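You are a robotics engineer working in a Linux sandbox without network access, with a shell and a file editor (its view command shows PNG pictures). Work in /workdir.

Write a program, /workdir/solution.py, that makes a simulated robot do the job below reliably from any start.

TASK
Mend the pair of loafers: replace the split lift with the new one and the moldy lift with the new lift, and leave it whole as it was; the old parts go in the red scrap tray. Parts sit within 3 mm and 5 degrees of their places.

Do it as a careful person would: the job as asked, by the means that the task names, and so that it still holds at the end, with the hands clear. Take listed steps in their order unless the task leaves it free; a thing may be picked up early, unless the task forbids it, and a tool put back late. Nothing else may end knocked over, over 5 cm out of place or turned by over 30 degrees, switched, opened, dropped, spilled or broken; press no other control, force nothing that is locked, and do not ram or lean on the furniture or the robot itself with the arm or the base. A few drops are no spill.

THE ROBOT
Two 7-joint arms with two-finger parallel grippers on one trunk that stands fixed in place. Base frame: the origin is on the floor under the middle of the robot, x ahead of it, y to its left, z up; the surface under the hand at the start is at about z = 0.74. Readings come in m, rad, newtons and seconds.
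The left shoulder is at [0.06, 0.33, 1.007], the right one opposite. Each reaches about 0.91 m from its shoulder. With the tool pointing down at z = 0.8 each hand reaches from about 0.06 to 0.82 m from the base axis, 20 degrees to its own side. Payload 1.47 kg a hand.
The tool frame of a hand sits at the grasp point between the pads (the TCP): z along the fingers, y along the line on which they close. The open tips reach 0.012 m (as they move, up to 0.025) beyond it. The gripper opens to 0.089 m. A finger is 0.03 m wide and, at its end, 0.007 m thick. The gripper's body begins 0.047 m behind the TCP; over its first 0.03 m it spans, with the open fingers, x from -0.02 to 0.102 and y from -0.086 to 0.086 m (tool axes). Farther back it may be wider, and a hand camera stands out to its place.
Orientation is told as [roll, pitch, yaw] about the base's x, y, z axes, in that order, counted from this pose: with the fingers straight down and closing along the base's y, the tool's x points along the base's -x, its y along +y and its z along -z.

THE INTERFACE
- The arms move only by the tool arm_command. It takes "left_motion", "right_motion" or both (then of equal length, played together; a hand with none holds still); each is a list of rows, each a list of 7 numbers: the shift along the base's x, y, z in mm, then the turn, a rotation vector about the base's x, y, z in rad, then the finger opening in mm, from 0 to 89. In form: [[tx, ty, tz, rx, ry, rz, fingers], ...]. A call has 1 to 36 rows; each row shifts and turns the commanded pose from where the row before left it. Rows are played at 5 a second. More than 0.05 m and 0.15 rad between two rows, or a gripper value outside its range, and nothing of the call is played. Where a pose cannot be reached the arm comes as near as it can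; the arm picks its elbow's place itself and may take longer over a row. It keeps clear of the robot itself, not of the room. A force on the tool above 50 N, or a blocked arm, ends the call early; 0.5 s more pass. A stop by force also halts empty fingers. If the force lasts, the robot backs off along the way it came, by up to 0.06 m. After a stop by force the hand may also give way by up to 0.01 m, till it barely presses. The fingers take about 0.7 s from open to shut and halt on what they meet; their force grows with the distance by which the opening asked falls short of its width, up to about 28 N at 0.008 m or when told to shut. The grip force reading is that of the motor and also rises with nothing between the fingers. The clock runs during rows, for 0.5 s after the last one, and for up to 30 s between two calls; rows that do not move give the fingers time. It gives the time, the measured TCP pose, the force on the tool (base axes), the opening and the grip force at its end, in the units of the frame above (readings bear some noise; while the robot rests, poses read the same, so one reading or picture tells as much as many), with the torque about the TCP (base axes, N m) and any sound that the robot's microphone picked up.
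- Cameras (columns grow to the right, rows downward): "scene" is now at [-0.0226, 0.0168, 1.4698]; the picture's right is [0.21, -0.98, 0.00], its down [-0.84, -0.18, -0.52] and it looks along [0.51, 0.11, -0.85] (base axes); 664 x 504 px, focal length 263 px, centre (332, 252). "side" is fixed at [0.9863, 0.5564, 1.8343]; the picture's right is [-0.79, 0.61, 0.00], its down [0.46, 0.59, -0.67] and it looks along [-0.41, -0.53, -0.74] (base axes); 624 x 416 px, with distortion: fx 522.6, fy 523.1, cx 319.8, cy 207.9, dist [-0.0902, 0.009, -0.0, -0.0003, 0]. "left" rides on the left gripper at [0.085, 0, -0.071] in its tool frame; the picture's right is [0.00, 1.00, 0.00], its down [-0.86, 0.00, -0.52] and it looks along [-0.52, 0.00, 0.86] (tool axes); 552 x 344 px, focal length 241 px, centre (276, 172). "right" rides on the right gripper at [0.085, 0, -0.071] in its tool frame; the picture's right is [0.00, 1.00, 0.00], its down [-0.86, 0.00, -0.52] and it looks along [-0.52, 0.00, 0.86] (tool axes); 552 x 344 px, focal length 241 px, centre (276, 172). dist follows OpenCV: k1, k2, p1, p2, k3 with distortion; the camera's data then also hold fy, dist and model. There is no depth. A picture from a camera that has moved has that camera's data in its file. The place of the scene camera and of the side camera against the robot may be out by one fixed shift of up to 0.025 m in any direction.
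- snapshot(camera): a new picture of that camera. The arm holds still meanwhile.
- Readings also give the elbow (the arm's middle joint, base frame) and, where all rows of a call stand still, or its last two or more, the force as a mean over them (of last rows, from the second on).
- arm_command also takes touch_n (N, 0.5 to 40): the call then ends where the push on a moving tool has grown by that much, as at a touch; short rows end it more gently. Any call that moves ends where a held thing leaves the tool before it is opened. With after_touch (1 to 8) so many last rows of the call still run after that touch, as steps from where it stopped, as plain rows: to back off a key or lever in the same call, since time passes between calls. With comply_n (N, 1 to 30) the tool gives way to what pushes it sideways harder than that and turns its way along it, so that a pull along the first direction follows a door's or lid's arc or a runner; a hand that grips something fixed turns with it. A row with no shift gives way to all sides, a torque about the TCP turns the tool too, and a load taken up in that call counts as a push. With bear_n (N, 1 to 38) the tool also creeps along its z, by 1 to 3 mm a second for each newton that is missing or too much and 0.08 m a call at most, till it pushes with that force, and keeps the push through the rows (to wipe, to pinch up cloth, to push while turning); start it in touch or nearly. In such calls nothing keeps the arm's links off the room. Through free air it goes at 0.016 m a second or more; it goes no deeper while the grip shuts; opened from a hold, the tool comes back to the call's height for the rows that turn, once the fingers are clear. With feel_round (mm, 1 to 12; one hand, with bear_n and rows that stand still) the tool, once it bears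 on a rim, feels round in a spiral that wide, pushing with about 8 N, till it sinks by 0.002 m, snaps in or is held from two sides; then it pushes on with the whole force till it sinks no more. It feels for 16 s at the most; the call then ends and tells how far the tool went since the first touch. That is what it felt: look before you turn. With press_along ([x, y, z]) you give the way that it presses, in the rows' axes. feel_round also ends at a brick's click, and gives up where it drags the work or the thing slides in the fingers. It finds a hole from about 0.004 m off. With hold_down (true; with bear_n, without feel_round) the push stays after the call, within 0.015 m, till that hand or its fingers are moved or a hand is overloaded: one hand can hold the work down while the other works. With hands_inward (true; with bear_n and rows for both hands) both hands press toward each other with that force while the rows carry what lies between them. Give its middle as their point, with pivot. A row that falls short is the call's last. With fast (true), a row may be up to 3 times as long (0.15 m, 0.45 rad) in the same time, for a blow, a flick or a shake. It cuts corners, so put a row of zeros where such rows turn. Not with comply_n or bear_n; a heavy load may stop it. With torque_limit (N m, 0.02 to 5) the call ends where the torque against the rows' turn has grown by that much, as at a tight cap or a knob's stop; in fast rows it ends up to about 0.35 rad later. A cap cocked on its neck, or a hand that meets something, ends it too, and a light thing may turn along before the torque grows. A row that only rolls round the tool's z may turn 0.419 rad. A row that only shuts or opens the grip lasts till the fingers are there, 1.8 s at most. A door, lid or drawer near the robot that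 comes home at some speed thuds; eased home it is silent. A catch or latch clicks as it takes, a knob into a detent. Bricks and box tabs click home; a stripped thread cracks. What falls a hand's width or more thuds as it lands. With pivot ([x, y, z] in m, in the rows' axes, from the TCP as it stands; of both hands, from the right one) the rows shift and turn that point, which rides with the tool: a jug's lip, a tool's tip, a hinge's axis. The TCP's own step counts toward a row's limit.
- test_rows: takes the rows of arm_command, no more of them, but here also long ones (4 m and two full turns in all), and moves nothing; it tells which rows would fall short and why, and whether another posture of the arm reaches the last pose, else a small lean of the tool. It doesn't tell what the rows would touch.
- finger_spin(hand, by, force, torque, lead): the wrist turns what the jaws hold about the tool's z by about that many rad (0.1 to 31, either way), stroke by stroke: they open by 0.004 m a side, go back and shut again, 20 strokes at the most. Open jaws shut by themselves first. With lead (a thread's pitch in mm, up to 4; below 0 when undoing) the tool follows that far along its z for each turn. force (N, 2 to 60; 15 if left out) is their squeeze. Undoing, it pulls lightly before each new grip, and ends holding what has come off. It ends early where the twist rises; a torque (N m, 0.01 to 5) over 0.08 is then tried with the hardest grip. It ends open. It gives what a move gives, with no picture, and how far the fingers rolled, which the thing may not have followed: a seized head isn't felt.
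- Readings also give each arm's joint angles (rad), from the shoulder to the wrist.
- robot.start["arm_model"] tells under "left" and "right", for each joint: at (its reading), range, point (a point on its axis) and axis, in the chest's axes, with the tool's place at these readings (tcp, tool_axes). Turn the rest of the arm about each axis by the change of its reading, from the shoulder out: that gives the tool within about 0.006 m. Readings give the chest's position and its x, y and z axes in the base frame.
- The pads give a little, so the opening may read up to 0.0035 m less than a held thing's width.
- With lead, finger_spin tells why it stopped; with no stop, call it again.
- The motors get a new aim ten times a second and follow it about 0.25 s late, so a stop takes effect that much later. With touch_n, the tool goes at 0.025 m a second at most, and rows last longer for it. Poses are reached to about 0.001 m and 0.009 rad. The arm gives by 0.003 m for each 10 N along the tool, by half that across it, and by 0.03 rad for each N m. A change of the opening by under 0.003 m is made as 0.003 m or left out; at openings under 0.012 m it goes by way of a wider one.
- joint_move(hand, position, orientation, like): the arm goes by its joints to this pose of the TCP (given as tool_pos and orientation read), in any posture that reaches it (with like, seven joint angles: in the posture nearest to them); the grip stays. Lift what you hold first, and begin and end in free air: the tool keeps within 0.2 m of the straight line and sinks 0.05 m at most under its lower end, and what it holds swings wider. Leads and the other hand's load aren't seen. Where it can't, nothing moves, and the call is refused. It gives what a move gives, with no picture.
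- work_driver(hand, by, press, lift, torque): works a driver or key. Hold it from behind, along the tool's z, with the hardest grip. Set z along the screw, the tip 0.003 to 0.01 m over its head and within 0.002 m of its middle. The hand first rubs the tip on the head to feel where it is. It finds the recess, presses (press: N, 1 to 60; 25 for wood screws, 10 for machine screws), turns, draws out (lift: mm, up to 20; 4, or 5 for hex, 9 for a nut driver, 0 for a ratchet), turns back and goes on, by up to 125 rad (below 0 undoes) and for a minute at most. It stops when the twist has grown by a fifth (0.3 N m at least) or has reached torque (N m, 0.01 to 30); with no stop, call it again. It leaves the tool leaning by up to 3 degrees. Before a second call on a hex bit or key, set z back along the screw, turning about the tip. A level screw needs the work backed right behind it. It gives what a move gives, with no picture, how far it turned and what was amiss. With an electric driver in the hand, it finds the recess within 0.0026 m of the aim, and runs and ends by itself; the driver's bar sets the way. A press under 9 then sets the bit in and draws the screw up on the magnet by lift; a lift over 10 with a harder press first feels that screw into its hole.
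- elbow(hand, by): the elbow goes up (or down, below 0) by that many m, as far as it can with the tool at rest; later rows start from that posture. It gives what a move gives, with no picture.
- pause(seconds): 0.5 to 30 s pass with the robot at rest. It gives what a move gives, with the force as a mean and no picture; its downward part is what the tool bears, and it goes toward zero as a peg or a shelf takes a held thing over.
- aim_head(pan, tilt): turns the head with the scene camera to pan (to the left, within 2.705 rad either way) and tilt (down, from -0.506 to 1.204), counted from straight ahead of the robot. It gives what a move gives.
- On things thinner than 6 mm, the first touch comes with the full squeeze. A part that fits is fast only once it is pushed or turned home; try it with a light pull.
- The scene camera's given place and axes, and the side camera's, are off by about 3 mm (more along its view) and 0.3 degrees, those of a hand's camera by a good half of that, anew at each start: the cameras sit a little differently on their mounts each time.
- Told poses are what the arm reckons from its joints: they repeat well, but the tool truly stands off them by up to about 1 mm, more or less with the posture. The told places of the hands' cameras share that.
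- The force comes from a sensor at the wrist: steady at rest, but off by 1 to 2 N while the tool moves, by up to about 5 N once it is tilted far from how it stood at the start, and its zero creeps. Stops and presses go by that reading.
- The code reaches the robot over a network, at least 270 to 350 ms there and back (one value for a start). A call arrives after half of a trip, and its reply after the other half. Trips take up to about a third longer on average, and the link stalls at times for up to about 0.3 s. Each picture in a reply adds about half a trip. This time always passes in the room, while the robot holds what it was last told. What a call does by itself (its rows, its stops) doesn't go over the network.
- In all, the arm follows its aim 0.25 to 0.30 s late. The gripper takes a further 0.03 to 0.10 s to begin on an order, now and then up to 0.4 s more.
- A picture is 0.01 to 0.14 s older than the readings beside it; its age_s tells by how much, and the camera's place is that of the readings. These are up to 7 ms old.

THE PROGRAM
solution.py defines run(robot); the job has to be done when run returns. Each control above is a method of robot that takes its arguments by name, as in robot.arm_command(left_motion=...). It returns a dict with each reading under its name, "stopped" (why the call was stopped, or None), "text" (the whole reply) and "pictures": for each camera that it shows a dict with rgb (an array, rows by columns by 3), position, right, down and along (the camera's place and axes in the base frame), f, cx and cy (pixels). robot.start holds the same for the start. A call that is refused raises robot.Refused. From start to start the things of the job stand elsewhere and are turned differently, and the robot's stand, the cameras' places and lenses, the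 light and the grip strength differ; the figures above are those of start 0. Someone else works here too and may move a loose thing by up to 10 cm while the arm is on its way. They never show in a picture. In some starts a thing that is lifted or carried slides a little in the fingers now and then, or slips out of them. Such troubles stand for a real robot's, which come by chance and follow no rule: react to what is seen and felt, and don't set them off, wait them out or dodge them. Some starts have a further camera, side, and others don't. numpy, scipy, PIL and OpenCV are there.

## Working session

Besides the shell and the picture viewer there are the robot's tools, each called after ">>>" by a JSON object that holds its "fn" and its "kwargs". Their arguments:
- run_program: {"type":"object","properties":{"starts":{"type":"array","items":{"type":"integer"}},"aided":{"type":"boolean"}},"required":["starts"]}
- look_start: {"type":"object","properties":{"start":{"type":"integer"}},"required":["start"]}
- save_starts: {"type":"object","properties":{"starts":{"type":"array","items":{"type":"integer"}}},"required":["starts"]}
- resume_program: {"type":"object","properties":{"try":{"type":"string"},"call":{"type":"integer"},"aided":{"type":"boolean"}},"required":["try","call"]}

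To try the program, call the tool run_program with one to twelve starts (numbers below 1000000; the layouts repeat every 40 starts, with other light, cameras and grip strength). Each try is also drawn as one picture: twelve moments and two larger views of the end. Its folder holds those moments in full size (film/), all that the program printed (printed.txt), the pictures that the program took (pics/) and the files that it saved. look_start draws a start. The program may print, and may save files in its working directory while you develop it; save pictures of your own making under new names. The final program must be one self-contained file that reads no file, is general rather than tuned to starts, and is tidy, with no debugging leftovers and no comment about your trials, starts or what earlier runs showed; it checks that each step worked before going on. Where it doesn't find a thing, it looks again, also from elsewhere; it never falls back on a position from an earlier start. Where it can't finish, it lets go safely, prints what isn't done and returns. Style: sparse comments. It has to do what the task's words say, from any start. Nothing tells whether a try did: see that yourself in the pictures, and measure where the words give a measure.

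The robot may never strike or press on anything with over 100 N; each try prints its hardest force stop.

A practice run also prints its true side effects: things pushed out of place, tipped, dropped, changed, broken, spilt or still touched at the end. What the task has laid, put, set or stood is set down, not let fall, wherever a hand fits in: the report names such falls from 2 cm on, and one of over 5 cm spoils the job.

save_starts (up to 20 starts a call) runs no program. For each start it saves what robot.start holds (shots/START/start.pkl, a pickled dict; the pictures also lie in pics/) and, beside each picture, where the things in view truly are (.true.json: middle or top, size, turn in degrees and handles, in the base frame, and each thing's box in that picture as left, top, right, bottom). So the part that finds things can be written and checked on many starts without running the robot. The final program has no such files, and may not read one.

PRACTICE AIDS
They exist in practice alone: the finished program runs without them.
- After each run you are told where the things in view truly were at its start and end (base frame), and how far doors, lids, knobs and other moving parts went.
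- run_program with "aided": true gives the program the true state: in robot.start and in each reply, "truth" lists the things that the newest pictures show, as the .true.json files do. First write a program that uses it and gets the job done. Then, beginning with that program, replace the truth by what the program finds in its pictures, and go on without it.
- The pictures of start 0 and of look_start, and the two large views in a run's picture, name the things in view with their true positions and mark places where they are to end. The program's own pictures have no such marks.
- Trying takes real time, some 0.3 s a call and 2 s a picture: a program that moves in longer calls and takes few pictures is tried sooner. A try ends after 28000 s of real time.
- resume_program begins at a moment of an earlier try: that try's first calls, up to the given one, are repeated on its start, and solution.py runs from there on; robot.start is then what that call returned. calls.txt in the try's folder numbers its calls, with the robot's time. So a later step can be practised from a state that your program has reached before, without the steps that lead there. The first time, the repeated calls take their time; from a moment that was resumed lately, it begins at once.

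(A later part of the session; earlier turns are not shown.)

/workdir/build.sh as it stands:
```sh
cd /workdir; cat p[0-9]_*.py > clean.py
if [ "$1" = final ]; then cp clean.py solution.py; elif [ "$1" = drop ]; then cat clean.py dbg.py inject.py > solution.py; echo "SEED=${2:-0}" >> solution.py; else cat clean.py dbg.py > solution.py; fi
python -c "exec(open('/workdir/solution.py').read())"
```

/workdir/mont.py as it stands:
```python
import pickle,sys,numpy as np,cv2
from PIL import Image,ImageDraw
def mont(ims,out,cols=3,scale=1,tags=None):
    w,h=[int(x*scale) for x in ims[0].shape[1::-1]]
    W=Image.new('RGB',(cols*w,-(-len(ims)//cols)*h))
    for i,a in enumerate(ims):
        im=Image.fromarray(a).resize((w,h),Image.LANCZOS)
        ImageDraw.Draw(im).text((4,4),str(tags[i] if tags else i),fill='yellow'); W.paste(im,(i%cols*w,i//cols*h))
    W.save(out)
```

```bash
cd /workdir && cat p3_view.py p4_fit.py p5_find.py
```

```text
def matches(tint, kind):
    low, high = np.array(COLOURS[kind]).T
    return np.all((tint > low) & (tint < high), axis=-1)


class View:
    """A hand camera's picture, with the fingers masked out."""

    def __init__(self, picture, tool, lens, opening):
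        self.eye, self.axes = tool.to_world(lens), LENS_AXES @ tool.axes.T
        self.focal, self.centre = picture["f"], np.array([picture["cx"], picture["cy"]]) - 0.5
        self.rgb = np.asarray(picture["rgb"], np.float32)
        self.tone = np.sqrt(cv2.GaussianBlur(self.rgb, (0, 0), 0.7) + 4)
        self.tint = np.log(cv2.GaussianBlur(self.rgb, (0, 0), 1.0) + 4) @ TINT.T
        self.clear = np.ones(self.rgb.shape[:2], np.float32)
        half, tip = opening / 2, tip_reach(opening)
        for side in (-1, 1):
            for ys, zs in (((0, 0.009), (-0.03, 0.002)), ((0, 0.016), (-0.06, -0.022)), ((0, 0.042), (-0.075, -0.046))):
                self.hide(tool.to_world(box((-0.018, 0.018), side * (half + np.array(ys)), tip + np.array(zs))))

    def paint(self, image, points, value):
        cv2.fillConvexPoly(image, cv2.convexHull(np.round(self.project(points)).astype(np.int32)), value)

    def hide(self, points):
        self.paint(self.clear, points, 0.0)

    def project(self, points):
        seen = (points - self.eye) @ self.axes.T
        return np.clip(self.centre + self.focal * seen[..., :2] / np.maximum(seen[..., 2:], 1e-3), -9999, 9999)

    @staticmethod
    def read(image, pixels):
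        grid = pixels.reshape(-1, pixels.shape[-2], 2).astype(np.float32)
        values = cv2.remap(image, grid, None, cv2.INTER_LINEAR, borderMode=cv2.BORDER_CONSTANT)
        return values.reshape(pixels.shape[:-1] + image.shape[2:])

    def sample(self, image, points):
        return self.read(image, self.project(points))

    def sees(self, points):
        return self.sample(self.clear, points) > 0.99

    def colour(self, points):
        """Median tint at those of the points that are in view; not a number if too few are."""
        seen = self.sees(points)
        return np.median(self.sample(self.tint, points)[seen], axis=0) if seen.sum() >= 5 else np.full(3, np.nan)

    def shows(self, kind):
        """Where the picture has that kind's colour; the tint must have been set against the bench top's."""
        return (matches(self.tint, kind) * self.clear).astype(np.float32)

    def shifted(self, by):
        view = copy.copy(self)
        view.eye = self.eye + by
        return view

    def silhouette(self, kind):
        """The same view with no edges but those round that kind's colour."""
        view = copy.copy(self)
        view.tone = 8 * cv2.GaussianBlur(self.shows(kind), (0, 0), 1.0)[..., None]
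        return view


class Shape:
    """Edges of a thing: points, their tangents, and the way the wall faces for edges at a wall's foot."""

    def __init__(self, *loops):
        self.points, self.tangents, self.facing, self.wall = (np.concatenate(column) for column in zip(*loops))

    def visible(self, view, pose):
        """The edge points worth matching in that view, with their normals in the picture."""
        points = pose.to_world(self.points)
        pixels = view.project(points)
        along = view.project(pose.to_world(self.points + 1e-3 * self.tangents)) - pixels
        normals = along[:, ::-1] * [1, -1] / np.maximum(np.linalg.norm(along, axis=1, keepdims=True), 1e-9)
        outward = pose.axes @ np.cross(self.tangents, UP).T
        wall_seen = np.einsum("ij,ji->i", view.eye - points, outward) > 0
        foot = view.project(pose.to_world(self.points - self.wall[:, None] * UP))
        crowded = wall_seen & (self.wall > 0) & (np.abs(np.sum((foot - pixels) * normals, axis=1)) < 3.5)
        keep = view.sees(points) & np.where(self.facing, wall_seen, ~crowded)
        return self.points[keep], normals[keep]


def loop(corners, z, step=0.002, foot=False, wall=0.0):
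    """Evenly spaced edge points round an anticlockwise polygon."""
    corners = np.asarray(corners, float)
    sides = np.roll(corners, -1, axis=0) - corners
    lengths = np.linalg.norm(sides, axis=1)
    ends = np.cumsum(lengths)
    count = int(round(ends[-1] / step))
    run = (np.arange(count) + 0.5) * ends[-1] / count
    side = np.searchsorted(ends, run)
    tangents = sides[side] / lengths[side, None]
    points = corners[side] + tangents * (run - ends[side] + lengths[side])[:, None]
    return np.c_[points, np.full(count, z)], np.c_[tangents, np.zeros(count)], np.full(count, foot), np.full(count, wall)


def rectangle(x0, x1, y0, y1):
    return np.array([[x0, y0], [x1, y0], [x1, y1], [x0, y1]])


def arc(centre, radius, first, last, count):
    angles = np.linspace(first, last, count)
    return np.c_[np.cos(angles), np.sin(angles)] * radius + centre


def slab(outline, height, step=0.002):
    return loop(outline, height, step, wall=height), loop(outline, 0.0, step, foot=True)


def edge_profiles(view, pixels, normals, radius):
    offsets = np.arange(-radius - 0.5, radius + 0.51, 0.5)
    tones = view.read(view.tone, pixels[:, None] + normals[:, None] * offsets[:, None])
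    return offsets[1:-1], np.linalg.norm(tones[:, 2:] - tones[:, :-2], axis=2)


def search(view, shape, pose, **ranges):
    """The best edge match on a grid of shifts (x, y, z) and turns (pitch, roll, yaw) round a pose."""
    points, normals = shape.visible(view, pose)
    if len(points) < 15:
        return pose
    grids = np.meshgrid(*(ranges.get(name, [0.0]) for name in FREEDOMS), indexing="ij")
    moves = np.stack(grids, axis=-1).reshape(-1, 6)
    moved = np.einsum("mij,nj->mni", turn(moves[:, 3:]), points) + moves[:, None, :3]
    pixels = view.project(pose.to_world(moved))
    slope = np.linalg.norm(view.read(view.tone, pixels + normals) - view.read(view.tone, pixels - normals), axis=2)
    slope *= (view.read(view.clear, pixels + normals) > 0.99) & (view.read(view.clear, pixels - normals) > 0.99)
    return pose.moved(moves[np.argmax(np.mean(slope / (slope + 2.0), axis=1))])


def fit(views, shape, pose, radii=(3, 2, 2, 1.5), **spread):
    """Pull a pose onto the pictures' edges; spread names what may change, and by about how much.

    Returns the pose and the share of the outline that found a sharp edge.
    """
    free = [FREEDOMS.index(name) for name in spread]
    stiffness = np.diag(1 / np.array(list(spread.values())) ** 2)
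    total, support = np.zeros(len(free)), 0.0
    for radius in radii:
        rows, misses, weights = [], [], []
        for view in views:
            points, normals = shape.visible(view, pose)
            if len(points) < 8:
                continue
            pixels = view.project(pose.to_world(points))
            offsets, slope = edge_profiles(view, pixels, normals, radius + 0.5)
            best = 1 + np.argmax((slope * np.exp(-0.5 * (offsets / (1.2 * radius)) ** 2))[:, 1:-1], axis=1)
            before, peak, after = (slope[np.arange(len(best)), best + k] for k in (-1, 0, 1))
            crest = np.clip(0.25 * (after - before) / np.maximum(2 * peak - before - after, 1e-3), -0.5, 0.5)
            misses.append(offsets[best] + crest)
            weights.append(peak ** 2 / (peak ** 2 + 0.3) * (peak > 0.9 * np.maximum(before, after)))
            nudged = [view.project(pose.moved(1e-4 * np.eye(6)[k]).to_world(points)) for k in free]
            rows.append(np.sum((np.array(nudged) - pixels) * normals, axis=2).T / 1e-4)
        if not rows:
            return pose, 0.0
        rows, misses, weights = np.concatenate(rows), np.concatenate(misses), np.concatenate(weights)
        step = np.zeros(len(free))
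        for scale in (radius, 0.6 * radius, 0.35 * radius):
            trust = weights / (1 + ((misses - rows @ step) / scale) ** 2) ** 2
            step = np.linalg.solve(rows.T * trust @ rows + stiffness, rows.T @ (trust * misses) - stiffness @ total)
        total += step
        move = np.zeros(6)
        move[free] = step
        pose = pose.moved(move)
        support = np.mean(weights * (np.abs(misses - rows @ step) < 1.0))
    return pose, support


def stencil(res, half, yaw, *regions):
    """A top-view kernel from (polygon, weight) pairs, later ones painted over earlier ones."""
    count = int(half / res)
    kernel = np.zeros((2 * count + 1, 2 * count + 1), np.float32)
    for polygon, weight in regions:
        corners = (polygon @ about_z(yaw)[:2, :2].T / res + count) * 16
        cv2.fillPoly(kernel, [np.round(corners).astype(np.int32)], weight, shift=4)
    return kernel


def peaks(image, grid, half, regions, turns, count):
    """Best matches in a top view of: mean over the +1 regions less mean over the -1 regions."""
    res = grid[0, 1, 0] - grid[0, 0, 0]
    scores = []
    for yaw in turns:
        kernel = stencil(res, half, yaw, *regions)
        kernel = (kernel > 0) / np.sum(kernel > 0) - (kernel < 0) / np.sum(kernel < 0)
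        scores.append(cv2.filter2D(image.astype(np.float32), -1, kernel.astype(np.float32), borderType=cv2.BORDER_CONSTANT))
    best, which = np.max(scores, axis=0), np.argmax(scores, axis=0)
    rows, columns = np.nonzero((best == ndimage.maximum_filter(best, int(half / res))) & (best > 0.05))
    order = np.argsort(-best[rows, columns])[:count]
    return [(best[r, c], Pose.flat(grid[r, c], turns[which[r, c]])) for r, c in zip(rows[order], columns[order])]


# Parts: origin under the middle, +y towards the round end. Stand: origin on the bench between the heels, +y rearward.
OUTLINE = np.r_[[[-0.025, -0.028], [0.025, -0.028]], arc([0, 0.002], 0.026, 0, np.pi, 33)]
HOLES = ([0.0, 0.010], [0.0, -0.014])
LIFT, CAP = 0.009, 0.010
HEELS = (-0.068, 0.068)
SEAT, PINS = 0.098, 0.026
PLATE = rectangle(-0.11, 0.11, -0.17, 0.078)
LABEL = rectangle(-0.08, 0.08, 0.041, 0.074)
PLATE_TOP = 0.011
BACKDROP = -0.24  # beyond the toes stand the instruction cards
SHOE = np.array([[0.03, 0.03], [0.027, -0.05], [0.016, -0.12], [0.016, -0.2], [0.045, -0.228], [0.085, -0.228],
                 [0.112, -0.19], [0.114, -0.12], [0.106, -0.05], [0.105, 0.02], [0.09, 0.043], [0.048, 0.043]])
TRAY = rectangle(-0.075, 0.075, -0.045, 0.045)
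TRAY_FLOOR, TRAY_RIM = 0.004, 0.024

FACE = mesh([-0.018, -0.012, -0.007, 0.007, 0.012, 0.018], np.linspace(-0.022, 0.016, 8)).reshape(-1, 3)
HALO = loop(OUTLINE * 1.33, 0.0, 0.006)[0][:, :2]
FOOTPRINT = np.concatenate([loop(OUTLINE * share, 0.0)[0] for share in (0.96, 0.7, 0.4)])
AROUND_STAND = np.array([p for p in mesh(np.arange(-0.19, 0.24, 0.01), np.arange(-0.12, 0.21, 0.01)).reshape(-1, 3)
                         if abs(p[0]) > 0.125 or p[1] > 0.09])
STAND_SHAPE = Shape(loop(LABEL, PLATE_TOP, 0.004), *(loop(OUTLINE + [x, 0], SEAT + 2 * LIFT + CAP, 0.004) for x in HEELS))
TRAY_SHAPE = Shape(loop(TRAY, TRAY_RIM, 0.004, wall=TRAY_RIM), loop(TRAY, 0.0, 0.004, foot=True))
LIFT_SHAPE = Shape(*slab(OUTLINE, LIFT), *(loop(arc(hole, 0.003, 0, 2 * np.pi, 17)[:-1], LIFT) for hole in HOLES))
CAP_SHAPE = Shape(*slab(OUTLINE * 0.972, CAP))  # black things look a little small


def thickness(kind):
    return CAP if kind == "heel cap" else LIFT


def shape_of(kind):
    return CAP_SHAPE if kind == "heel cap" else LIFT_SHAPE


def grid_round(centre, half, res, z):
    steps = np.arange(-half, half + res / 2, res)
    return mesh(centre[0] + steps, centre[1] + steps, z)


def find_stand(view):
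    """The stand, told by its light label on a dark plate with two soles and two black caps beyond it."""
    grid = grid_round(view.eye, 0.5, 0.004, TABLE + PLATE_TOP)
    lightness = (view.sample(view.tint, grid)[..., 0] - np.median(view.tint[..., 0])) * view.sees(grid)
    middle = LABEL.mean(axis=0)
    regions = (rectangle(-0.108, 0.108, 0.02, 0.078) - middle, -1), (LABEL - middle, 1)
    for _, label in peaks(lightness, grid, 0.12, regions, np.arange(0, 2 * np.pi, np.pi / 36), 6):
        for half_turn in (0, np.pi):
            pose = label.moved([0, 0, -PLATE_TOP, 0, 0, half_turn]).moved([0, -middle[1], 0, 0, 0, 0])
            pose = search(view, STAND_SHAPE, pose, x=either_way(0.006, 0.003), y=either_way(0.009, 0.003), yaw=either_way(0.06, 0.03))
            pose, support = fit([view], STAND_SHAPE, pose, x=0.01, y=0.01, yaw=0.1)
            paper = view.colour(pose.to_world(FACE * [3.5, 0.7, 1] + [0, 0.06, PLATE_TOP]))
            caps, soles = (np.array([view.colour(pose.to_world(FACE + [x, y, z])) for x in HEELS]) - paper
                           for y, z in ((0, SEAT + 2 * LIFT + CAP), (-0.07, SEAT)))
            if support > 0.55 and np.all(caps[:, 0] < -0.85) and np.all((soles - caps)[:, 1] > 0.45):
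                return pose
    return None


def find_tray(view):
    """The red tray and how well its edges matched, or None."""
    grid = grid_round(view.eye, 0.4, 0.003, TABLE + TRAY_RIM / 2)
    red = view.sample(view.shows("tray"), grid) + 0.4 * ~view.sees(grid)
    regions = (TRAY * [1.2, 1.33], -1), (TRAY, 1)
    view = view.silhouette("tray")
    found = []
    for score, pose in peaks(red, grid, 0.11, regions, np.arange(0, np.pi, np.pi / 30), 2):
        steps = either_way(0.012, 0.002)
        pose = search(view, TRAY_SHAPE, pose.moved([0, 0, -TRAY_RIM / 2, 0, 0, 0]), x=steps, y=steps, yaw=steps[::2] * 8)
        pose, support = fit([view], TRAY_SHAPE, pose, x=0.01, y=0.01, yaw=0.1)
        if score > 0.35 and support > 0.4:
            found.append((score * support * view.sees(pose.to_world(TRAY_SHAPE.points)).mean(), pose))
    return max(found, key=lambda item: item[0], default=None)


def lies_in_tray(view, pose):
    """Whether something covers the tray's floor at that pose, with red showing round it."""
    red, face = view.shows("tray"), pose.to_world(FACE + LIFT * UP)
    return view.sample(red, face).mean() < 0.3 and view.sample(red, pose.to_world(prism(HALO, 0.0))).mean() > 0.25


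def either_way(span, step):
    return np.linspace(-span, span, 2 * round(span / step) + 1)


def refine(view, kind, pose, across=0.004, along=0.004, swing=0.18):
    """Fit a part near a pose, in its own plane. Returns a quality from 0 to 1, and the pose."""
    shape = shape_of(kind)
    pose = search(view, shape, pose, x=either_way(across, 0.0014), y=either_way(along, 0.0014), yaw=either_way(swing, 0.06))
    pose, support = fit([view], shape, pose, x=across + 1e-6, y=along, yaw=0.1)
    face = pose.to_world(FACE + thickness(kind) * UP)
    halo = pose.to_world(prism(HALO, thickness(kind) / 2))
    alike = np.abs(view.sample(view.tint, halo) - view.colour(face)) < [0.25, 0.15, 0.07]
    in_view = view.sees(pose.to_world(shape.points)).mean()
    coloured = np.mean(view.sample(view.shows(kind), face))
    return support * np.sqrt(in_view * coloured) * (1 - np.all(alike, axis=1).mean()), pose


def find_parts(view, kind, centre, half, level=TABLE):
    """Parts of that kind that lie flat at a level within a square, as (quality, pose), best first."""
    grid = grid_round(centre, half + 0.05, 0.002, level + thickness(kind))
    top = view.sample(view.shows(kind), grid)
    matched = peaks(top, grid, 0.05, ((OUTLINE * 1.3, -1), (OUTLINE, 1)), np.arange(0, 2 * np.pi, np.pi / 12), 5)
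    found = [refine(view, kind, pose.at_height(level)) for score, pose in matched if score > 0.35]
    return sorted((item for item in found if item[0] > 0.35), key=lambda item: -item[0])


def triangulate(views, kind, pose):
    """Fit a part's height and tilt as well, from several views. Returns a quality and the pose."""
    top = thickness(kind) * UP
    for slack in (0.01, 0.004, 0.004):
        sightings = sorted(((*refine(view, kind, pose, slack, slack), view) for view in views), key=lambda item: -item[0])
        sightings = [item for item in sightings if item[0] > max(0.25, 0.55 * sightings[0][0])]
        if len(sightings) < 2:
            return 0.0, pose
        points = np.array([seen.to_world(top) for _, seen, _ in sightings])
        rays = points - [view.eye for _, _, view in sightings]
        across = np.array([1.002 * np.eye(3) - np.outer(ray, ray) / (ray @ ray) for ray in rays])
        centre = np.linalg.solve(across.sum(axis=0), np.einsum("nij,nj->i", across, points))
        aligned = [view.shifted(weight @ (centre - point)) for (_, _, view), weight, point in zip(sightings, across, points)]
        pose = fit(aligned, shape_of(kind), sightings[0][1].shifted(centre - points[0]), x=0.002, y=0.002, pitch=0.1, roll=0.1, yaw=0.1)[0]
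    return (2 * sightings[0][0] + sightings[1][0]) / 3, pose


def locate(views, kind, stand):
    """Poses of the loose parts of that kind on which several views agree, best first."""
    found = [item for view in views for level in (TABLE + 0.005, TABLE + SEAT) for item in find_parts(view, kind, stand.place, 0.33, level)]
    tried, scored = [], []
    for _, pose in sorted(found, key=lambda item: -item[0]):
        if all(np.linalg.norm(pose.place - other.place) > 0.03 for other in tried):
            tried.append(pose)
            scored.append(triangulate(views, kind, pose))
    poses = []
    for quality, pose in sorted(scored, key=lambda item: -item[0]):
        if quality > 0.42 and all(pose.distance(other) > 0.03 for other in poses):
            poses.append(pose)
    return poses


def greenness(views, seat):
    """How green the back of a heel is; it tells the moldy one from the split one."""
    wall = seat.to_world(prism(arc([0, 0.002], 0.026, 0.7, np.pi - 0.7, 15), *np.linspace(0, 2 * LIFT, 10))).reshape(10, 15, 3)
    greens = [np.max(np.mean(view.sample(view.tint, wall)[..., 2], axis=1)) for view in views
              if view.sees(wall).all() and seat.to_local(view.eye)[1] > 0.1]
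    return np.mean(greens) if greens else 0.0


def kind_of_lift(view, pose):
    _, warmth, green = view.colour(pose.to_world(FACE + LIFT * UP))
    return "moldy lift" if green > 0.03 else "brown lift" if warmth > 0.3 else "split lift"
```

```bash
cd /workdir && cat p6_room.py dbg.py inject.py dev.py brief.sh
```

```text
class Thing:
    """A loose part or the tray; its pose is None while it is not known."""

    def __init__(self, kind, pose=None):
        self.kind, self.pose, self.tries = kind, pose, 0
        self.outline, self.height = (TRAY, TRAY_RIM) if kind == "tray" else (OUTLINE, thickness(kind))

    @property
    def on_bench(self):
        return self.pose.place[2] < TABLE + 0.001

    def hull(self, margin=0.0):
        return self.pose.to_world(prism(self.outline + margin * np.sign(self.outline), 0.0, self.height))


def hand_points(opening):
    """Points on the underside of the fingers, the gripper's body, its camera and the wrist, in the tool frame."""
    half, tip, across = opening / 2, tip_reach(opening), (-0.015, 0.0, 0.015)
    side = np.r_[box(across, (half, half + 0.008), (tip,)), box(across, (half + 0.016,), (tip - 0.024,)),
                 box(across, (half + 0.028, half + 0.042), (tip - 0.046,)),
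                 box((-0.02, 0.02), (0.0, 0.02, 0.04, 0.055), (-0.047,)), box((-0.04, 0.04), (0.0, 0.025, 0.05), (-0.09,)),
                 box((0.065, 0.09, 0.115), (0.0, 0.022), (-0.056,)), prism(arc([0, 0], 0.052, 0, np.pi, 7), -0.14)]
    return np.r_[side, side * [1, -1, 1]]


class Grip:
    """A way to take a flat part by its edges: the tool's pose in the part's frame."""

    RIM = np.r_[OUTLINE, loop(OUTLINE, 0.0)[0][:, :2]]

    def __init__(self, yaw, lean=0.0):
        axes = about_z(yaw)[:2, :2]
        rim, middle = self.RIM @ axes, (np.array([0.0, -0.002]) @ axes)[0]
        sides = [rim[sign * rim[:, 1] > np.max(sign * rim[:, 1]) - 2e-4] for sign in (-1, 1)]
        first, second = (side[np.argmin(np.abs(side[:, 0] - middle))] for side in sides)
        skew, self.width = np.abs(second - first)
        offset = -0.025 * lean
        pad = [*(axes @ (first + second) / 2), 0.002 + (0.015 - abs(offset)) * np.sin(abs(lean))]
        self.tool = Pose.hand(pad, yaw, lean).moved([-offset, 0, -tip_reach(self.width), 0, 0, 0])
        self.wide, self.square = self.width + 0.015, self.width < 0.0525
        self.cost = 10 * abs(lean) + (2 + 100 * skew * (1 + 6 * abs(lean)) if self.width > 0.057 or skew > 0.003 else 0)

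    def points(self):
        """The hand's points in the part's frame while the fingers open or close."""
        return self.tool.to_world(np.r_[hand_points(self.wide), hand_points(self.width)[:6]])


class Room:
    """What stands how high on the bench, and how far a point is from it sideways."""

    RES = 0.002
    LEVELS = np.r_[np.arange(0.001, 0.03, 0.004), np.arange(0.035, 0.21, 0.012)]

    def __init__(self, stand, views, things):
        grid = grid_round(stand.place, 0.42, 2 * self.RES, TABLE)
        shoes = SHOE, SHOE * [-1, 1]
        votes = []
        for view in views:
            bench, usable = view.shows("bench"), view.clear.copy()
            for thing in things:
                view.paint(bench, thing.hull(0.004), 1.0)
            for shoe in shoes:
                view.paint(usable, stand.to_world(prism(shoe, 0.03, 0.125)), 0.0)
            votes.append(np.dstack([np.ones_like(bench), bench, np.maximum(bench, view.shows("dark"))]) * usable[..., None])
        solid, heights = np.ones(grid.shape[:2], bool), np.zeros(grid.shape[:2], np.float32)
        for z in np.arange(0.0, 0.2, 0.012):
            seen, bench, empty = np.moveaxis(sum(v.sample(vote, grid + z * UP) for v, vote in zip(views, votes)), -1, 0)
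            if z == 0:
                bare = ndimage.binary_closing(bench > 0.45 * seen + 0.1)
            solid = ndimage.binary_opening(solid & (empty < 0.3 * seen + 0.1), np.ones((3, 3)))
            heights[solid] = z + 0.012
        self.corner = grid[0, 0, :2] - self.RES / 2
        self.fixed, self.bare = (np.kron(image, np.ones((2, 2))).astype(np.float32) for image in (heights, bare))
        self.stand = stand
        self.draw(self.fixed, stand, PLATE * 1.02, 0.0)
        self.draw(self.fixed, stand, rectangle(-0.3, 0.6, -0.6, BACKDROP), 0.27)
        for x, shoe in zip(HEELS, shoes):
            self.draw(self.fixed, stand, shoe, SEAT + 0.02)
        for x in HEELS:
            self.draw(self.fixed, stand, OUTLINE + [x, 0], SEAT + 2 * LIFT + CAP)
        self.furnish(things)

    def draw(self, image, pose, outline, value):
        corners = (pose.to_world(prism(outline, 0.0))[:, :2] - self.corner) / self.RES
        cv2.fillPoly(image, [np.round(corners * 16).astype(np.int32)], float(value), shift=4)

    def signed_distance(self, mask):
        outside, inside = (cv2.distanceTransform(m.astype(np.uint8), cv2.DIST_L2, 5) for m in (~mask, mask))
        return np.clip(self.RES * (outside - inside), -0.05, 0.2)

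    def furnish(self, things):
        """Put the loose things on the map."""
        self.ground = np.zeros_like(self.fixed)
        self.draw(self.ground, self.stand, PLATE, PLATE_TOP)
        self.hazard = np.zeros_like(self.fixed)
        self.draw(self.hazard, self.stand, rectangle(-0.04, 0.04, -0.24, 0.04), 1)
        for thing in sorted(things, key=lambda thing: thing.kind != "tray"):
            self.draw(self.ground, thing.pose, thing.outline, thing.hull()[:, 2].max() - TABLE)
            if thing.kind == "tray":
                self.draw(self.ground, thing.pose, TRAY - 0.003 * np.sign(TRAY), TRAY_FLOOR)
                self.draw(self.hazard, thing.pose, TRAY + 0.015 * np.sign(TRAY), 1)
        heights = np.maximum(self.fixed, self.ground)
        self.gaps = np.array([self.signed_distance(heights > level) for level in self.LEVELS])
        self.elbow_room = self.signed_distance((heights > 0) | (self.bare < 0.5))
        self.tops = cv2.dilate(heights, cv2.getStructuringElement(cv2.MORPH_ELLIPSE, (13, 13)))

    def cells(self, points):
        columns, rows = np.moveaxis(np.round((points[..., :2] - self.corner) / self.RES).astype(int), -1, 0)
        return np.clip(rows, 0, len(self.fixed) - 1), np.clip(columns, 0, len(self.fixed) - 1)

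    def crowding(self, points):
        """A cost for each set of points that grows as its nearest point comes within 16 mm of something."""
        level = np.clip(np.searchsorted(self.LEVELS, points[..., 2] - TABLE) - 1, 0, len(self.LEVELS) - 1)
        gap = self.gaps[(level, *self.cells(points))].min(axis=-1)
        return (np.maximum(0, 0.016 - gap) / 0.004) ** 2

    def settle(self, seen):
        """The true lie of a part seen at about that pose: flat on the bench, or propped up by what is under it."""
        if seen.place[2] > TABLE + 0.04:
            return seen
        flat = Pose.flat([*seen.place[:2], TABLE], seen.yaw)
        under = self.ground[self.cells(flat.to_world(FOOTPRINT))]
        plane = linprog([0, 0, 1], A_ub=-(FOOTPRINT + UP), b_ub=-under, bounds=(None, None)).x
        if plane[2] > 2 * (seen.place[2] - TABLE) + 0.001:
            return flat
        return flat.moved([0, 0, plane[2], np.arctan(plane[1]), -np.arctan(plane[0]), 0])

    def hazard_between(self, start, ends):
        """How long a stretch of each way leads over the tray or between the shoes, where a fallen part is hard to get."""
        ways = start + np.linspace(0, 1, 25)[:, None, None] * (ends - start)
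        return self.hazard[self.cells(ways)].mean(axis=0) * np.linalg.norm((ends - start)[:, :2], axis=1)

    def rise_over(self, points):
        """How much higher the points have to be to pass over everything."""
        return np.max(TABLE + self.tops[self.cells(points)] - points[..., 2])


import pickle, functools, traceback
LOG=[]; DEPTH=[0]; COB=[None]; TR=open('trace.txt','w'); TRUTH=[None]
def say(*a): print(*a,file=TR,flush=True)
def _fmt(a):
    if isinstance(a,Pose): return f'P({a.place[0]:.4f},{a.place[1]:.4f},{a.place[2]:.4f};{np.degrees(a.yaw):.1f})'
    if isinstance(a,Thing): return f'{a.kind}@{a.pose and _fmt(a.pose)}'
    if isinstance(a,Grip): return f'G({np.degrees(a.tool.yaw):.0f},{a.tool.lean:.2f})'
    if isinstance(a,Arm): return a.name
    if isinstance(a,Heel): return 'H'+_fmt(a.pose)
    if isinstance(a,(tuple,list)): return '('+','.join(_fmt(x) for x in a[:6])+')'
    if isinstance(a,(float,np.floating)): return f'{a:.4f}'
    if isinstance(a,(np.ndarray,View)): return '.'
    return str(a)[:160]
def _trace(owner,name,skip=1,when=lambda r:True,extra=lambda a:''):
    f=owner[name] if isinstance(owner,dict) else getattr(owner,name)
    @functools.wraps(f)
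    def g(*a,**k):
        if isinstance(a[0],Cobbler): COB[0]=a[0]
        DEPTH[0]+=1
        try: r=f(*a,**k)
        except Exception as e:
            DEPTH[0]-=1; c=COB[0]; say(' '*DEPTH[0]+f"{name} !! {type(e).__name__} {e} [t{c.arm.state['clock'] if c and c.arm else 0:.0f} pic{len(LOG)-1}]"); raise
        DEPTH[0]-=1
        c=COB[0]
        if when(r): say(f"{' '*DEPTH[0]}{name}{_fmt(a[skip:])} -> {_fmt(r)} {extra(a)} [t{c.arm.state['clock'] if c and c.arm else 0:.0f} pic{len(LOG)-1}]")
        return r
    if isinstance(owner,dict): owner[name]=g
    else: setattr(owner,name,g)
for n in 'find_heels find_again plan_grip pick_up close plan_place set_down park scrap take_off put_on press has_slid sits_on recover in_tray hunt turn_over let_go check_tray'.split():
    if hasattr(Cobbler,n): _trace(Cobbler,n)
_trace(Cobbler,'survey',extra=lambda a:_fmt(a[0].loose)+_fmt(a[0].tray)); _trace(Cobbler,'calibrate',extra=lambda a:np.round(1000*(a[0].arm.lens-LENS),2))
_trace(Arm,'lower',extra=lambda a:np.round(a[0].read('force'),1)); _trace(globals(),'kind_of_lift'); _trace(globals(),'greenness')
_trace(globals(),'refine',when=lambda r:not any(f.name in('locate','find_parts','triangulate') for f in traceback.extract_stack()))
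_trace(globals(),'lies_in_tray',extra=lambda a:(a[0].sample(a[0].shows('tray'),a[1].to_world(FACE+LIFT*UP)).mean().round(2),a[0].sample(a[0].shows('tray'),a[1].to_world(prism(HALO,0.))).mean().round(2)))
_shift=Arm.shift
def shift(self,by,*a,**k):
    r=_shift(self,by,*a,**k)
    if traceback.extract_stack()[-2].name=='press': say('     push',_fmt(self.tool),np.round(self.read('force'),1))
    return r
Arm.shift=shift
_play=Arm.play
def play(self,poses,**o):
    try: return _play(self,poses,**o)
    finally:
        s=self.state
        if s.get('heard') or (s['stopped'] and "row's line" not in s['stopped']) or 'out of reach' in s['text']: say('   >>',s['clock'],s.get('heard'),s['stopped'],_fmt(self.tool),self.opening,np.round(self.read('force'),1),(s['text'].splitlines()[-3:],self.read('joint angles')) if 'out of reach' in s['text'] else '')
Arm.play=play
_jump=Arm.jump
def jump(self,q):
    t=self.state['clock']
    try: _jump(self,q)
    except Exception as e: say('   >> jump failed',type(e).__name__,e); raise
    finally:
        dq=np.abs(self.read('joint angles')-q).max(); e=np.linalg.norm(self.tool.place-self.aim.place)
        if dq>.3 or e>.003 or self.state['stopped'] or self.state.get('heard'): say('   >> jump',round(self.state['clock']-t,1),'dq',round(dq,2),'err',round(e,4),self.state['stopped'],self.state.get('heard'),_fmt(self.tool))
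Arm.jump=jump
class Spy:
    def __init__(s,r): s.r=r
    def __getattr__(s,n): return getattr(s.r,n)
    def snapshot(s,camera):
        r=s.r.snapshot(camera=camera); c=COB[0]; a=c.arm; p=dict(r['pictures'][camera]); p['rgb']=cv2.imencode('.png',np.asarray(p['rgb']))[1]
        LOG.append(dict(tag=[f.name for f in traceback.extract_stack() if f.name not in('g','look','snapshot','hover')][-1],pic=p,tool=(a.tool.place,a.tool.axes),opening=a.opening,tint=a.bench_tint,lens=a.lens,
            truth=r.get('truth'),held=c.held and (c.held.kind,c.grip and (c.grip.place,c.grip.axes)),t=a.state['clock'],arm=a.name,aim=(a.aim.place,a.aim.axes),q=a.read('joint angles'),stand=c.stand and (c.stand.place,c.stand.axes),tray=c.tray.pose and (c.tray.pose.place,c.tray.pose.axes)))
        return r
_run=run
def run(robot):
    try: _run(Spy(robot))
    finally: pickle.dump(LOG,open('log.pkl','wb'))


import random
RNG=random.Random(); PLAN=[None]; DROPS=[0]; P_DROP=0.3; MAX_DROPS=4
_close=Cobbler.close
def close(self,part,grip):
    ok=_close(self,part,grip)
    if RNG.random()<P_DROP and DROPS[0]<MAX_DROPS and not getattr(self,'_just',False): PLAN[0]=RNG.random()
    else: PLAN[0]=None
    self._just=False
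    return ok
Cobbler.close=close
_jump2=Arm.jump
def jump2(self,q):
    if PLAN[0] is None or not self.holding: return _jump2(self,q)
    f,PLAN[0]=PLAN[0],None; q0=self.read('joint angles'); DROPS[0]+=1; COB[0]._just=True
    if f>.1: _jump2(self,q0+(q-q0)*f*.85)
    way=self.chain.forward(q)[0].place-self.aim.place; way[2]=0; way*=min(1,.03/max(np.linalg.norm(way),1e-6))
    c=COB[0]; say('DROP',c.held.kind,round(f,2),np.round(c.stand.to_local(self.aim.place),3),'pic',len(LOG))
    self.holding=False; self.aperture=self.opening+.008
    self.play([self.aim.shifted(way*k) for k in (.3,.65,1,1)]); self.holding=True; self.fingers(.04)
Arm.jump=jump2
_run2=run
def run(robot):
    RNG.seed(int(1e6*abs(robot.start['left_tool_pos'][0]))+SEED); _run2(robot)
import pickle,json,glob,time,sys
from mont import *
for f in sorted(glob.glob('p[0-9]_*.py')): exec(compile(open(f).read(),f,'exec'))
def start_views(d):
    out={}
    for h in HANDS:
        out[h]=View(d['pictures'][h],Pose(d[h+'_tool_pos'],Rotation.from_euler('xyz',d[h+'_orientation']).as_matrix()@FINGERS_DOWN),LENS,.089)
    return out
def shot(s):
    d=pickle.load(open(f'shots/{s}/start.pkl','rb')); th={}
    for f in glob.glob(f'shots/{s}/pics/*.true.json'):
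        for t in json.load(open(f))['things']:
            if 'centre' in t: th[(t['name'],tuple(t['centre']))]=t
    return d,list(th.values())
def tpose(t): return Pose.flat([*t['centre'][:2],t['foot_top_z'][0]],np.radians(t['yaw']+180))
def tstand(th):
    p=tpose([t for t in th if t['name']=='moldy lift'][0]); p.place=p.to_world([.068,0,0]); p.place[2]=.74; return p
def survey(s):
    f=sorted(glob.glob(f'runs/00[678]_start{s}/survey.pkl'))[-1]; d=pickle.load(open(f,'rb'))
    return [View(p,Pose(*t),LENS,.089) for p,t,_ in d['views'][1:]],None
SURV=[0,3,4,5,9,12,13,17,23,24,26]
def overlay(v,items,centre=None,half=70,k=3):
    im=cv2.resize(v.rgb.astype(np.uint8),None,fx=k,fy=k,interpolation=cv2.INTER_CUBIC)
    for (shape,pose),col in zip(items,[(0,255,255),(255,255,0),(255,0,255),(0,255,0)]*5):
        for u in v.project(pose.to_world(shape.visible(v,pose)[0])): cv2.circle(im,tuple(np.round((u+.5)*k-.5).astype(int).tolist()),1,col,-1)
    c=(v.project(items[0][1].place if centre is None else centre)*k).astype(int); h=half*k
    im=cv2.copyMakeBorder(im,2*h,2*h,2*h,2*h,0); c=np.clip(c,-h,[552*k+h,344*k+h])+2*h
    return im[c[1]-h:c[1]+h,c[0]-h:c[0]+h]
def load(run):
    L=pickle.load(open((glob.glob(f'runs/{run}/log.pkl')+glob.glob(f'runs/{run}*/log.pkl'))[0],'rb'))
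    for l in L:
        l['T']=Pose(*l['tool']); l['things']=[t for t in (l['truth'] or []) if 'centre' in t]
    return L
def lview(l,lens=True):
    p=dict(l['pic']); p['rgb']=cv2.imdecode(p['rgb'],1); v=View(p,l['T'],l['lens'] if lens and np.ndim(l['lens']) else LENS,l['opening'])
    if l['tint'] is not None: v.tint-=l['tint']
    return v
def nearest(l):
    c=l['T'].to_world([0,0,.02]); return min(l['things'],key=lambda t:np.linalg.norm((np.array(t['centre'])-c)*[1,1,.3])) if l['things'] else None
def tkind(t): return t['name'].replace('black ','')
# brief.sh run [from-line] : top-level steps only, repeated lines folded
grep -E "^[a-z]|>>|!!|survey|has_slid\(\) -> True|-> False" runs/$1/trace.txt | grep -v "snapshot keys" | sed -E 's/HP\([^)]*\),?//; s/\(\.,\.,\.,\.,\.,\.\)//; s/; the commanded pose is now the measured one//; s/ -> None//' | cut -c1-${W:-150}
```

```bash
cd /workdir && sh build.sh final && for s in 6 11 24; do echo "== $s"; grep -n -B4 -A1 "changed by as much" runs/018_start$s/trace.txt | cut -c1-210 | head -24; done
```

```text
== 6
97-  refine(brown lift,P(0.5279,-0.0881,0.8470;0.1)) -> (0.8309,P(0.5286,-0.0879,0.8470;0.1))  [t340 pic47]
98- sits_on(HP(0.5279,-0.0881,0.8380;0.1),brown lift,.) -> True  [t340 pic47]
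99-put_on(HP(0.5279,-0.0881,0.8380;0.1)) -> None  [t340 pic47]
100- plan_grip((heel cap@P(0.5416,-0.2360,0.7400;-91.6)),HP(0.5279,-0.0881,0.8380;0.1)) -> (heel cap@P(0.5416,-0.2360,0.7400;-91.6),right,G(-150,-0.20))  [t340 pic47]
101:pick_up !! Trouble the right arm stopped on its way: stopped in row 5 (right hand): the force on the tool changed by as much as was asked; the commanded pose now lies on the row's line, as far along as the 
102- plan_grip((heel cap@P(0.5416,-0.2360,0.7400;-91.6)),HP(0.5279,-0.0881,0.8380;0.1)) -> (heel cap@P(0.5416,-0.2360,0.7400;-91.6),left,G(-105,0.30))  [t360 pic48]
103:pick_up !! Trouble the left arm stopped on its way: stopped in row 3 (left hand): the force on the tool changed by as much as was asked; the commanded pose now lies on the row's line, as far along as the to
104- plan_grip((heel cap@P(0.5416,-0.2360,0.7400;-91.6)),HP(0.5279,-0.0881,0.8380;0.1)) -> (heel cap@P(0.5416,-0.2360,0.7400;-91.6),right,G(30,0.15))  [t375 pic48]
105:pick_up !! Trouble the right arm stopped on its way: stopped in row 3 (right hand): the force on the tool changed by as much as was asked; the commanded pose now lies on the row's line, as far along as the 
106- plan_grip((heel cap@P(0.5416,-0.2360,0.7400;-91.6)),HP(0.5279,-0.0881,0.8380;0.1)) -> (heel cap@P(0.5416,-0.2360,0.7400;-91.6),right,G(60,-0.20))  [t390 pic48]
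107:pick_up !! Trouble the right arm stopped on its way: stopped in row 4 (right hand): the force on the tool changed by as much as was asked; the commanded pose now lies on the row's line, as far along as the 
108- plan_grip((heel cap@P(0.5416,-0.2360,0.7400;-91.6)),HP(0.5279,-0.0881,0.8380;0.1)) -> (heel cap@P(0.5416,-0.2360,0.7400;-91.6),right,G(-150,-0.20))  [t399 pic48]
109:pick_up !! Trouble the right arm stopped on its way: stopped in row 5 (right hand): the force on the tool changed by as much as was asked; the commanded pose now lies on the row's line, as far along as the 
110- plan_grip((heel cap@P(0.5416,-0.2360,0.7400;-91.6)),HP(0.5279,-0.0881,0.8380;0.1)) -> (heel cap@P(0.5416,-0.2360,0.7400;-91.6),left,G(-105,0.30))  [t413 pic48]
111:pick_up !! Trouble the left arm stopped on its way: stopped in row 3 (left hand): the force on the tool changed by as much as was asked; the commanded pose now lies on the row's line, as far along as the to
112- plan_grip((heel cap@P(0.5416,-0.2360,0.7400;-91.6)),HP(0.5279,-0.0881,0.8380;0.1)) -> (heel cap@P(0.5416,-0.2360,0.7400;-91.6),right,G(30,0.15))  [t428 pic48]
113:pick_up !! Trouble the right arm stopped on its way: stopped in row 3 (right hand): the force on the tool changed by as much as was asked; the commanded pose now lies on the row's line, as far along as the 
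114- plan_grip((heel cap@P(0.5416,-0.2360,0.7400;-91.6)),HP(0.5279,-0.0881,0.8380;0.1)) -> (heel cap@P(0.5416,-0.2360,0.7400;-91.6),right,G(60,-0.20))  [t443 pic48]
115:pick_up !! Trouble the right arm stopped on its way: stopped in row 5 (right hand): the force on the tool changed by as much as was asked; the commanded pose now lies on the row's line, as far along as the 
116- plan_grip((heel cap@P(0.5416,-0.2360,0.7400;-91.6)),HP(0.5279,-0.0881,0.8380;0.1)) -> (heel cap@P(0.5416,-0.2360,0.7400;-91.6),right,G(-0,-0.20))  [t453 pic48]
117:pick_up !! Trouble the right arm stopped on its way: stopped in row 3 (right hand): the force on the tool changed by as much as was asked; the commanded pose now lies on the row's line, as far along as the 
== 11
101-  refine(brown lift,P(0.5289,-0.0374,0.8470;0.1)) -> (0.7999,P(0.5288,-0.0370,0.8470;0.3))  [t425 pic61]
102- sits_on(HP(0.5289,-0.0374,0.8380;0.1),brown lift,.) -> True  [t425 pic61]
103-put_on(HP(0.5289,-0.0374,0.8380;0.1)) -> None  [t425 pic61]
104- plan_grip((heel cap@P(0.4648,-0.2342,0.7400;5.8)),HP(0.5289,-0.0374,0.8380;0.1)) -> (heel cap@P(0.4648,-0.2342,0.7400;5.8),left,G(15,0.00))  [t425 pic61]
105:pick_up !! Trouble the left arm stopped on its way: stopped in row 5 (left hand): the force on the tool changed by as much as was asked; the commanded pose now lies on the row's line, as far along as the to
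106- plan_grip((heel cap@P(0.4648,-0.2342,0.7400;5.8)),HP(0.5289,-0.0374,0.8380;0.1)) -> (heel cap@P(0.4648,-0.2342,0.7400;5.8),left,G(-180,0.15))  [t440 pic61]
--
109-pick_up !! Trouble the heel cap is not where it was [t454 pic62]
110- plan_grip((heel cap@None),HP(0.5289,-0.0374,0.8380;0.1)) -> None  [t454 pic62]
111- survey() -> (.,.,.,.,.,.) (new lift@P(0.6393,0.1157,0.7400;-43.8),heel cap@P(0.4616,-0.2347,0.7400;-81.5))tray@P(0.3511,0.1222,0.7400;0.2) [t508 pic75]
112- plan_grip((heel cap@P(0.4616,-0.2347,0.7400;-81.5)),HP(0.5289,-0.0374,0.8380;0.1)) -> (heel cap@P(0.4616,-0.2347,0.7400;-81.5),left,G(90,0.00))  [t508 pic75]
113:pick_up !! Trouble the left arm stopped on its way: stopped in row 5 (left hand): the force on the tool changed by as much as was asked; the commanded pose now lies on the row's line, as far along as the to
114- plan_grip((heel cap@P(0.4616,-0.2347,0.7400;-81.5)),HP(0.5289,-0.0374,0.8380;0.1)) -> (heel cap@P(0.4616,-0.2347,0.7400;-81.5),left,G(-105,0.45))  [t536 pic75]
115:pick_up !! Trouble the left arm stopped on its way: stopped in row 6 (left hand): the force on the tool changed by as much as was asked; the commanded pose now lies on the row's line, as far along as the to
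116- plan_grip((heel cap@P(0.4616,-0.2347,0.7400;-81.5)),HP(0.5289,-0.0374,0.8380;0.1)) -> (heel cap@P(0.4616,-0.2347,0.7400;-81.5),left,G(90,0.00))  [t550 pic75]
117:pick_up !! Trouble the left arm stopped on its way: stopped in row 5 (left hand): the force on the tool changed by as much as was asked; the commanded pose now lies on the row's line, as far along as the to
118- plan_grip((heel cap@P(0.4616,-0.2347,0.7400;-81.5)),HP(0.5289,-0.0374,0.8380;0.1)) -> (heel cap@P(0.4616,-0.2347,0.7400;-81.5),left,G(-0,0.00))  [t564 pic75]
119:pick_up !! Trouble the left arm stopped on its way: stopped in row 5 (left hand): the force on the tool changed by as much as was asked; the commanded pose now lies on the row's line, as far along as the to
120- plan_grip((heel cap@P(0.4616,-0.2347,0.7400;-81.5)),HP(0.5289,-0.0374,0.8380;0.1)) -> (heel cap@P(0.4616,-0.2347,0.7400;-81.5),left,G(-135,0.30))  [t579 pic75]
121:pick_up !! Trouble the left arm stopped on its way: stopped in row 5 (left hand): the force on the tool changed by as much as was asked; the commanded pose now lies on the row's line, as far along as the to
122- plan_grip((heel cap@P(0.4616,-0.2347,0.7400;-81.5)),HP(0.5289,-0.0374,0.8380;0.1)) -> (heel cap@P(0.4616,-0.2347,0.7400;-81.5),left,G(-105,0.45))  [t591 pic75]
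123:pick_up !! Trouble the left arm stopped on its way: stopped in row 6 (left hand): the force on the tool changed by as much as was asked; the commanded pose now lies on the row's line, as far along as the to
124- plan_grip((heel cap@P(0.4616,-0.2347,0.7400;-81.5)),HP(0.5289,-0.0374,0.8380;0.1)) -> (heel cap@P(0.4616,-0.2347,0.7400;-81.5),left,G(90,0.00))  [t603 pic75]
125:pick_up !! Trouble the left arm stopped on its way: stopped in row 5 (left hand): the force on the tool changed by as much as was asked; the commanded pose now lies on the row's line, as far along as the to
== 24
177- sits_on(HP(0.3919,-0.0374,0.8380;0.2),heel cap,.) -> False  [t541 pic75]
178- survey() -> (.,.,.,.,.,.) (new lift@P(0.6442,0.0187,0.7400;75.5),heel cap@P(0.3980,-0.2107,0.7501;2.6))tray@P(0.3502,0.1203,0.7400;-0.0) [t600 pic88]
179-recover(HP(0.3919,-0.0374,0.8380;0.2)) -> None  [t600 pic88]
180- plan_grip((heel cap@P(0.3980,-0.2107,0.7501;2.6)),HP(0.3919,-0.0374,0.8380;0.2)) -> (heel cap@P(0.3980,-0.2107,0.7501;2.6),left,G(150,0.30))  [t600 pic88]
181:pick_up !! Trouble the left arm stopped on its way: stopped in row 5 (left hand): the force on the tool changed by as much as was asked; the commanded pose now lies on the row's line, as far along as the to
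182- plan_grip((heel cap@P(0.3980,-0.2107,0.7501;2.6)),HP(0.3919,-0.0374,0.8380;0.2)) -> (heel cap@P(0.3980,-0.2107,0.7501;2.6),right,G(-135,-0.20))  [t628 pic88]
183:pick_up !! Trouble the right arm stopped on its way: stopped in row 5 (right hand): the force on the tool changed by as much as was asked; the commanded pose now lies on the row's line, as far along as the 
184- plan_grip((heel cap@P(0.3980,-0.2107,0.7501;2.6)),HP(0.3919,-0.0374,0.8380;0.2)) -> (heel cap@P(0.3980,-0.2107,0.7501;2.6),right,G(30,0.45))  [t648 pic89]
185:pick_up !! Trouble the right arm stopped on its way: stopped in row 5 (right hand): the force on the tool changed by as much as was asked; the commanded pose now lies on the row's line, as far along as the 
186- kind_of_lift(P(0.3919,-0.0374,0.8470;0.2)) -> brown lift  [t677 pic90]
--
275-  refine(brown lift,P(0.3921,-0.0380,0.8470;0.2)) -> (0.8072,P(0.3923,-0.0377,0.8470;0.0))  [t962 pic122]
276- sits_on(HP(0.3921,-0.0380,0.8380;0.2),brown lift,.) -> True  [t962 pic122]
277-put_on(HP(0.3921,-0.0380,0.8380;0.2)) -> None  [t962 pic122]
278- plan_grip((heel cap@P(0.4196,0.0140,0.7510;18.6)),HP(0.3921,-0.0380,0.8380;0.2)) -> (heel cap@P(0.4196,0.0140,0.7510;18.6),left,G(-0,0.15))  [t962 pic122]
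279:pick_up !! Trouble the left arm stopped on its way: stopped in row 3 (left hand): the force on the tool changed by as much as was asked; the commanded pose now lies on the row's line, as far along as the to
280- plan_grip((heel cap@P(0.4196,0.0140,0.7510;18.6)),HP(0.3921,-0.0380,0.8380;0.2)) -> (heel cap@P(0.4196,0.0140,0.7510;18.6),left,G(30,0.45))  [t974 pic122]
```

```bash
cd /workdir && W=170 sh brief.sh 018_start6 | head -24; grep DROP runs/018_start6/trace.txt; python drops.py 018 | head -60
```

```text
 survey() ->  (new lift@P(0.4818,0.0618,0.7400;27.1),new lift@P(0.6391,0.0727,0.7400;-35.0))tray@P(0.3503,0.0687,0.7400;0.3) [t32 pic7]
find_heels()  [t32 pic7]
   >> 60.8 pop None P(0.5274,-0.0881,0.9004;-89.7) 0.0521 [-0.1  0.2 -0.8] 
take_off()  [t61 pic9]
park()  [t77 pic10]
take_off()  [t92 pic12]
park !! Trouble a part slipped out of the left hand [t99 pic12]
 sits_on(brown lift,.) -> False  [t104 pic13]
   >> jump failed Refused it found no way there; nothing moved
   >> jump 0.0 dq 0.61 err 0.0006 None None P(0.5279,-0.0889,1.0394;-89.7)
   >> jump failed Refused it found no way there; nothing moved
 survey() ->  (new lift@P(0.4818,0.0618,0.7400;27.1),new lift@P(0.6391,0.0727,0.7400;-35.0),heel cap@P(0.6392,-0.0217,0.7400;0.1),brown lift@P(0.5956,0.0268,0.7400;-153.2
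recover()  [t141 pic20]
take_off()  [t164 pic22]
   >> jump failed Refused it found no way there; nothing moved
   >> jump 0.0 dq 1.29 err 0.0004 None None P(0.3278,0.0661,1.0399;-90.0)
   >> jump failed Refused it found no way there; nothing moved
   >> jump 0.0 dq 0.42 err 0.0002 None None P(0.3089,-0.1176,1.0583;-106.5)
 survey() ->  (new lift@P(0.4818,0.0618,0.7400;27.1),new lift@P(0.6391,0.0727,0.7400;-35.0),heel cap@P(0.5416,-0.2360,0.7400;-91.6),brown lift@P(0.5956,0.0268,0.7400;-153
scrap()  [t229 pic31]
pick_up !! Trouble the new lift is not where it was [t238 pic33]
pick_up((new lift@P(0.5364,0.1073,0.7400;28.6),new lift@P(0.6391,0.0727,0.7400;-35.0)),)  [t257 pic36]
 has_slid() -> False  [t264 pic37]
put_on()  [t272 pic38]
DROP brown lift 0.29 [0.086 0.05  0.177] pic 13
018_10  brown lift pic 13 [67 92 16] 15 
018_10  new lift pic 32 [160  82   4] 9 
018_10  brown lift pic 48 [ 67 103  15] 14 
018_10  heel cap pic 72 [-128   35   12] 30 
018_11  heel cap pic 10 [-798 1576 -735] 10 
018_11  new lift pic 34 [46 91 13] 31 
018_19  brown lift pic 13 [ 62 168   4] 9 
018_19  split lift pic 27 [-41  61  16] 9 
018_19  heel cap pic 57 [-815 1070 -735] 10 
018_19  moldy lift pic 78 [-126   33   11] 27 heel cap is not where 
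018_2  split lift pic 16 [ 18 113  10] 19 
018_2  heel cap pic 50 [-219  -30    5] 10 
018_2  new lift pic 69 [  7 125  13] 9 
018_2  brown lift pic 102 None None 
018_20  new lift pic 21 None None 
018_20  new lift pic 66 None None 
018_21  brown lift pic 26 [ 41 153   4] 9 
018_21  brown lift pic 42 [109 194   4] 9 
018_21  heel cap pic 62 [-194   99   18] 48 
018_21  heel cap pic 103 [-191   89    5] 10 
018_23  heel cap pic 10 [167 -25   5] 10 
018_23  split lift pic 23 [-167   48    8] 9 something is in way of; something is in way of; something is in way of
018_23  brown lift pic 49 None None 
018_23  new lift pic 134 [-90  73  16] 9 
018_24  brown lift pic 13 None None 
018_24 real brown lift pic 33 [147 128   4] 9 
018_24  brown lift pic 45 None None 
018_24  heel cap pic 75 [-50  40  38] 67 left arm stopped on it; right arm stopped on i; right arm stopped on i
018_24  moldy lift pic 95 [-82 163   8] 9 something is in way of; something is in way of; something is in way of
018_25  brown lift pic 13 [132 137   4] 9 
018_25  new lift pic 57 [ 47 125   4] 9 
018_26  heel cap pic 11 [ 28 132   5] 10 
018_26  brown lift pic 65 [ 12 156   4] 9 
018_26  brown lift pic 80 [ 1 53 16] 9 
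018_26  heel cap pic 100 [-146  -18    5] 10 
018_6  brown lift pic 13 [137 115   4] 9 
018_8  heel cap pic 10 [ 63 100  11] 23 
018_8  new lift pic 36 [168 109   4] 9 
018_8  heel cap pic 61 [161   4   5] 10 
018_8  heel cap pic 76 [42 88 14] 29 
018_8 real heel cap pic 128 [ 36 207   5] 10 
```

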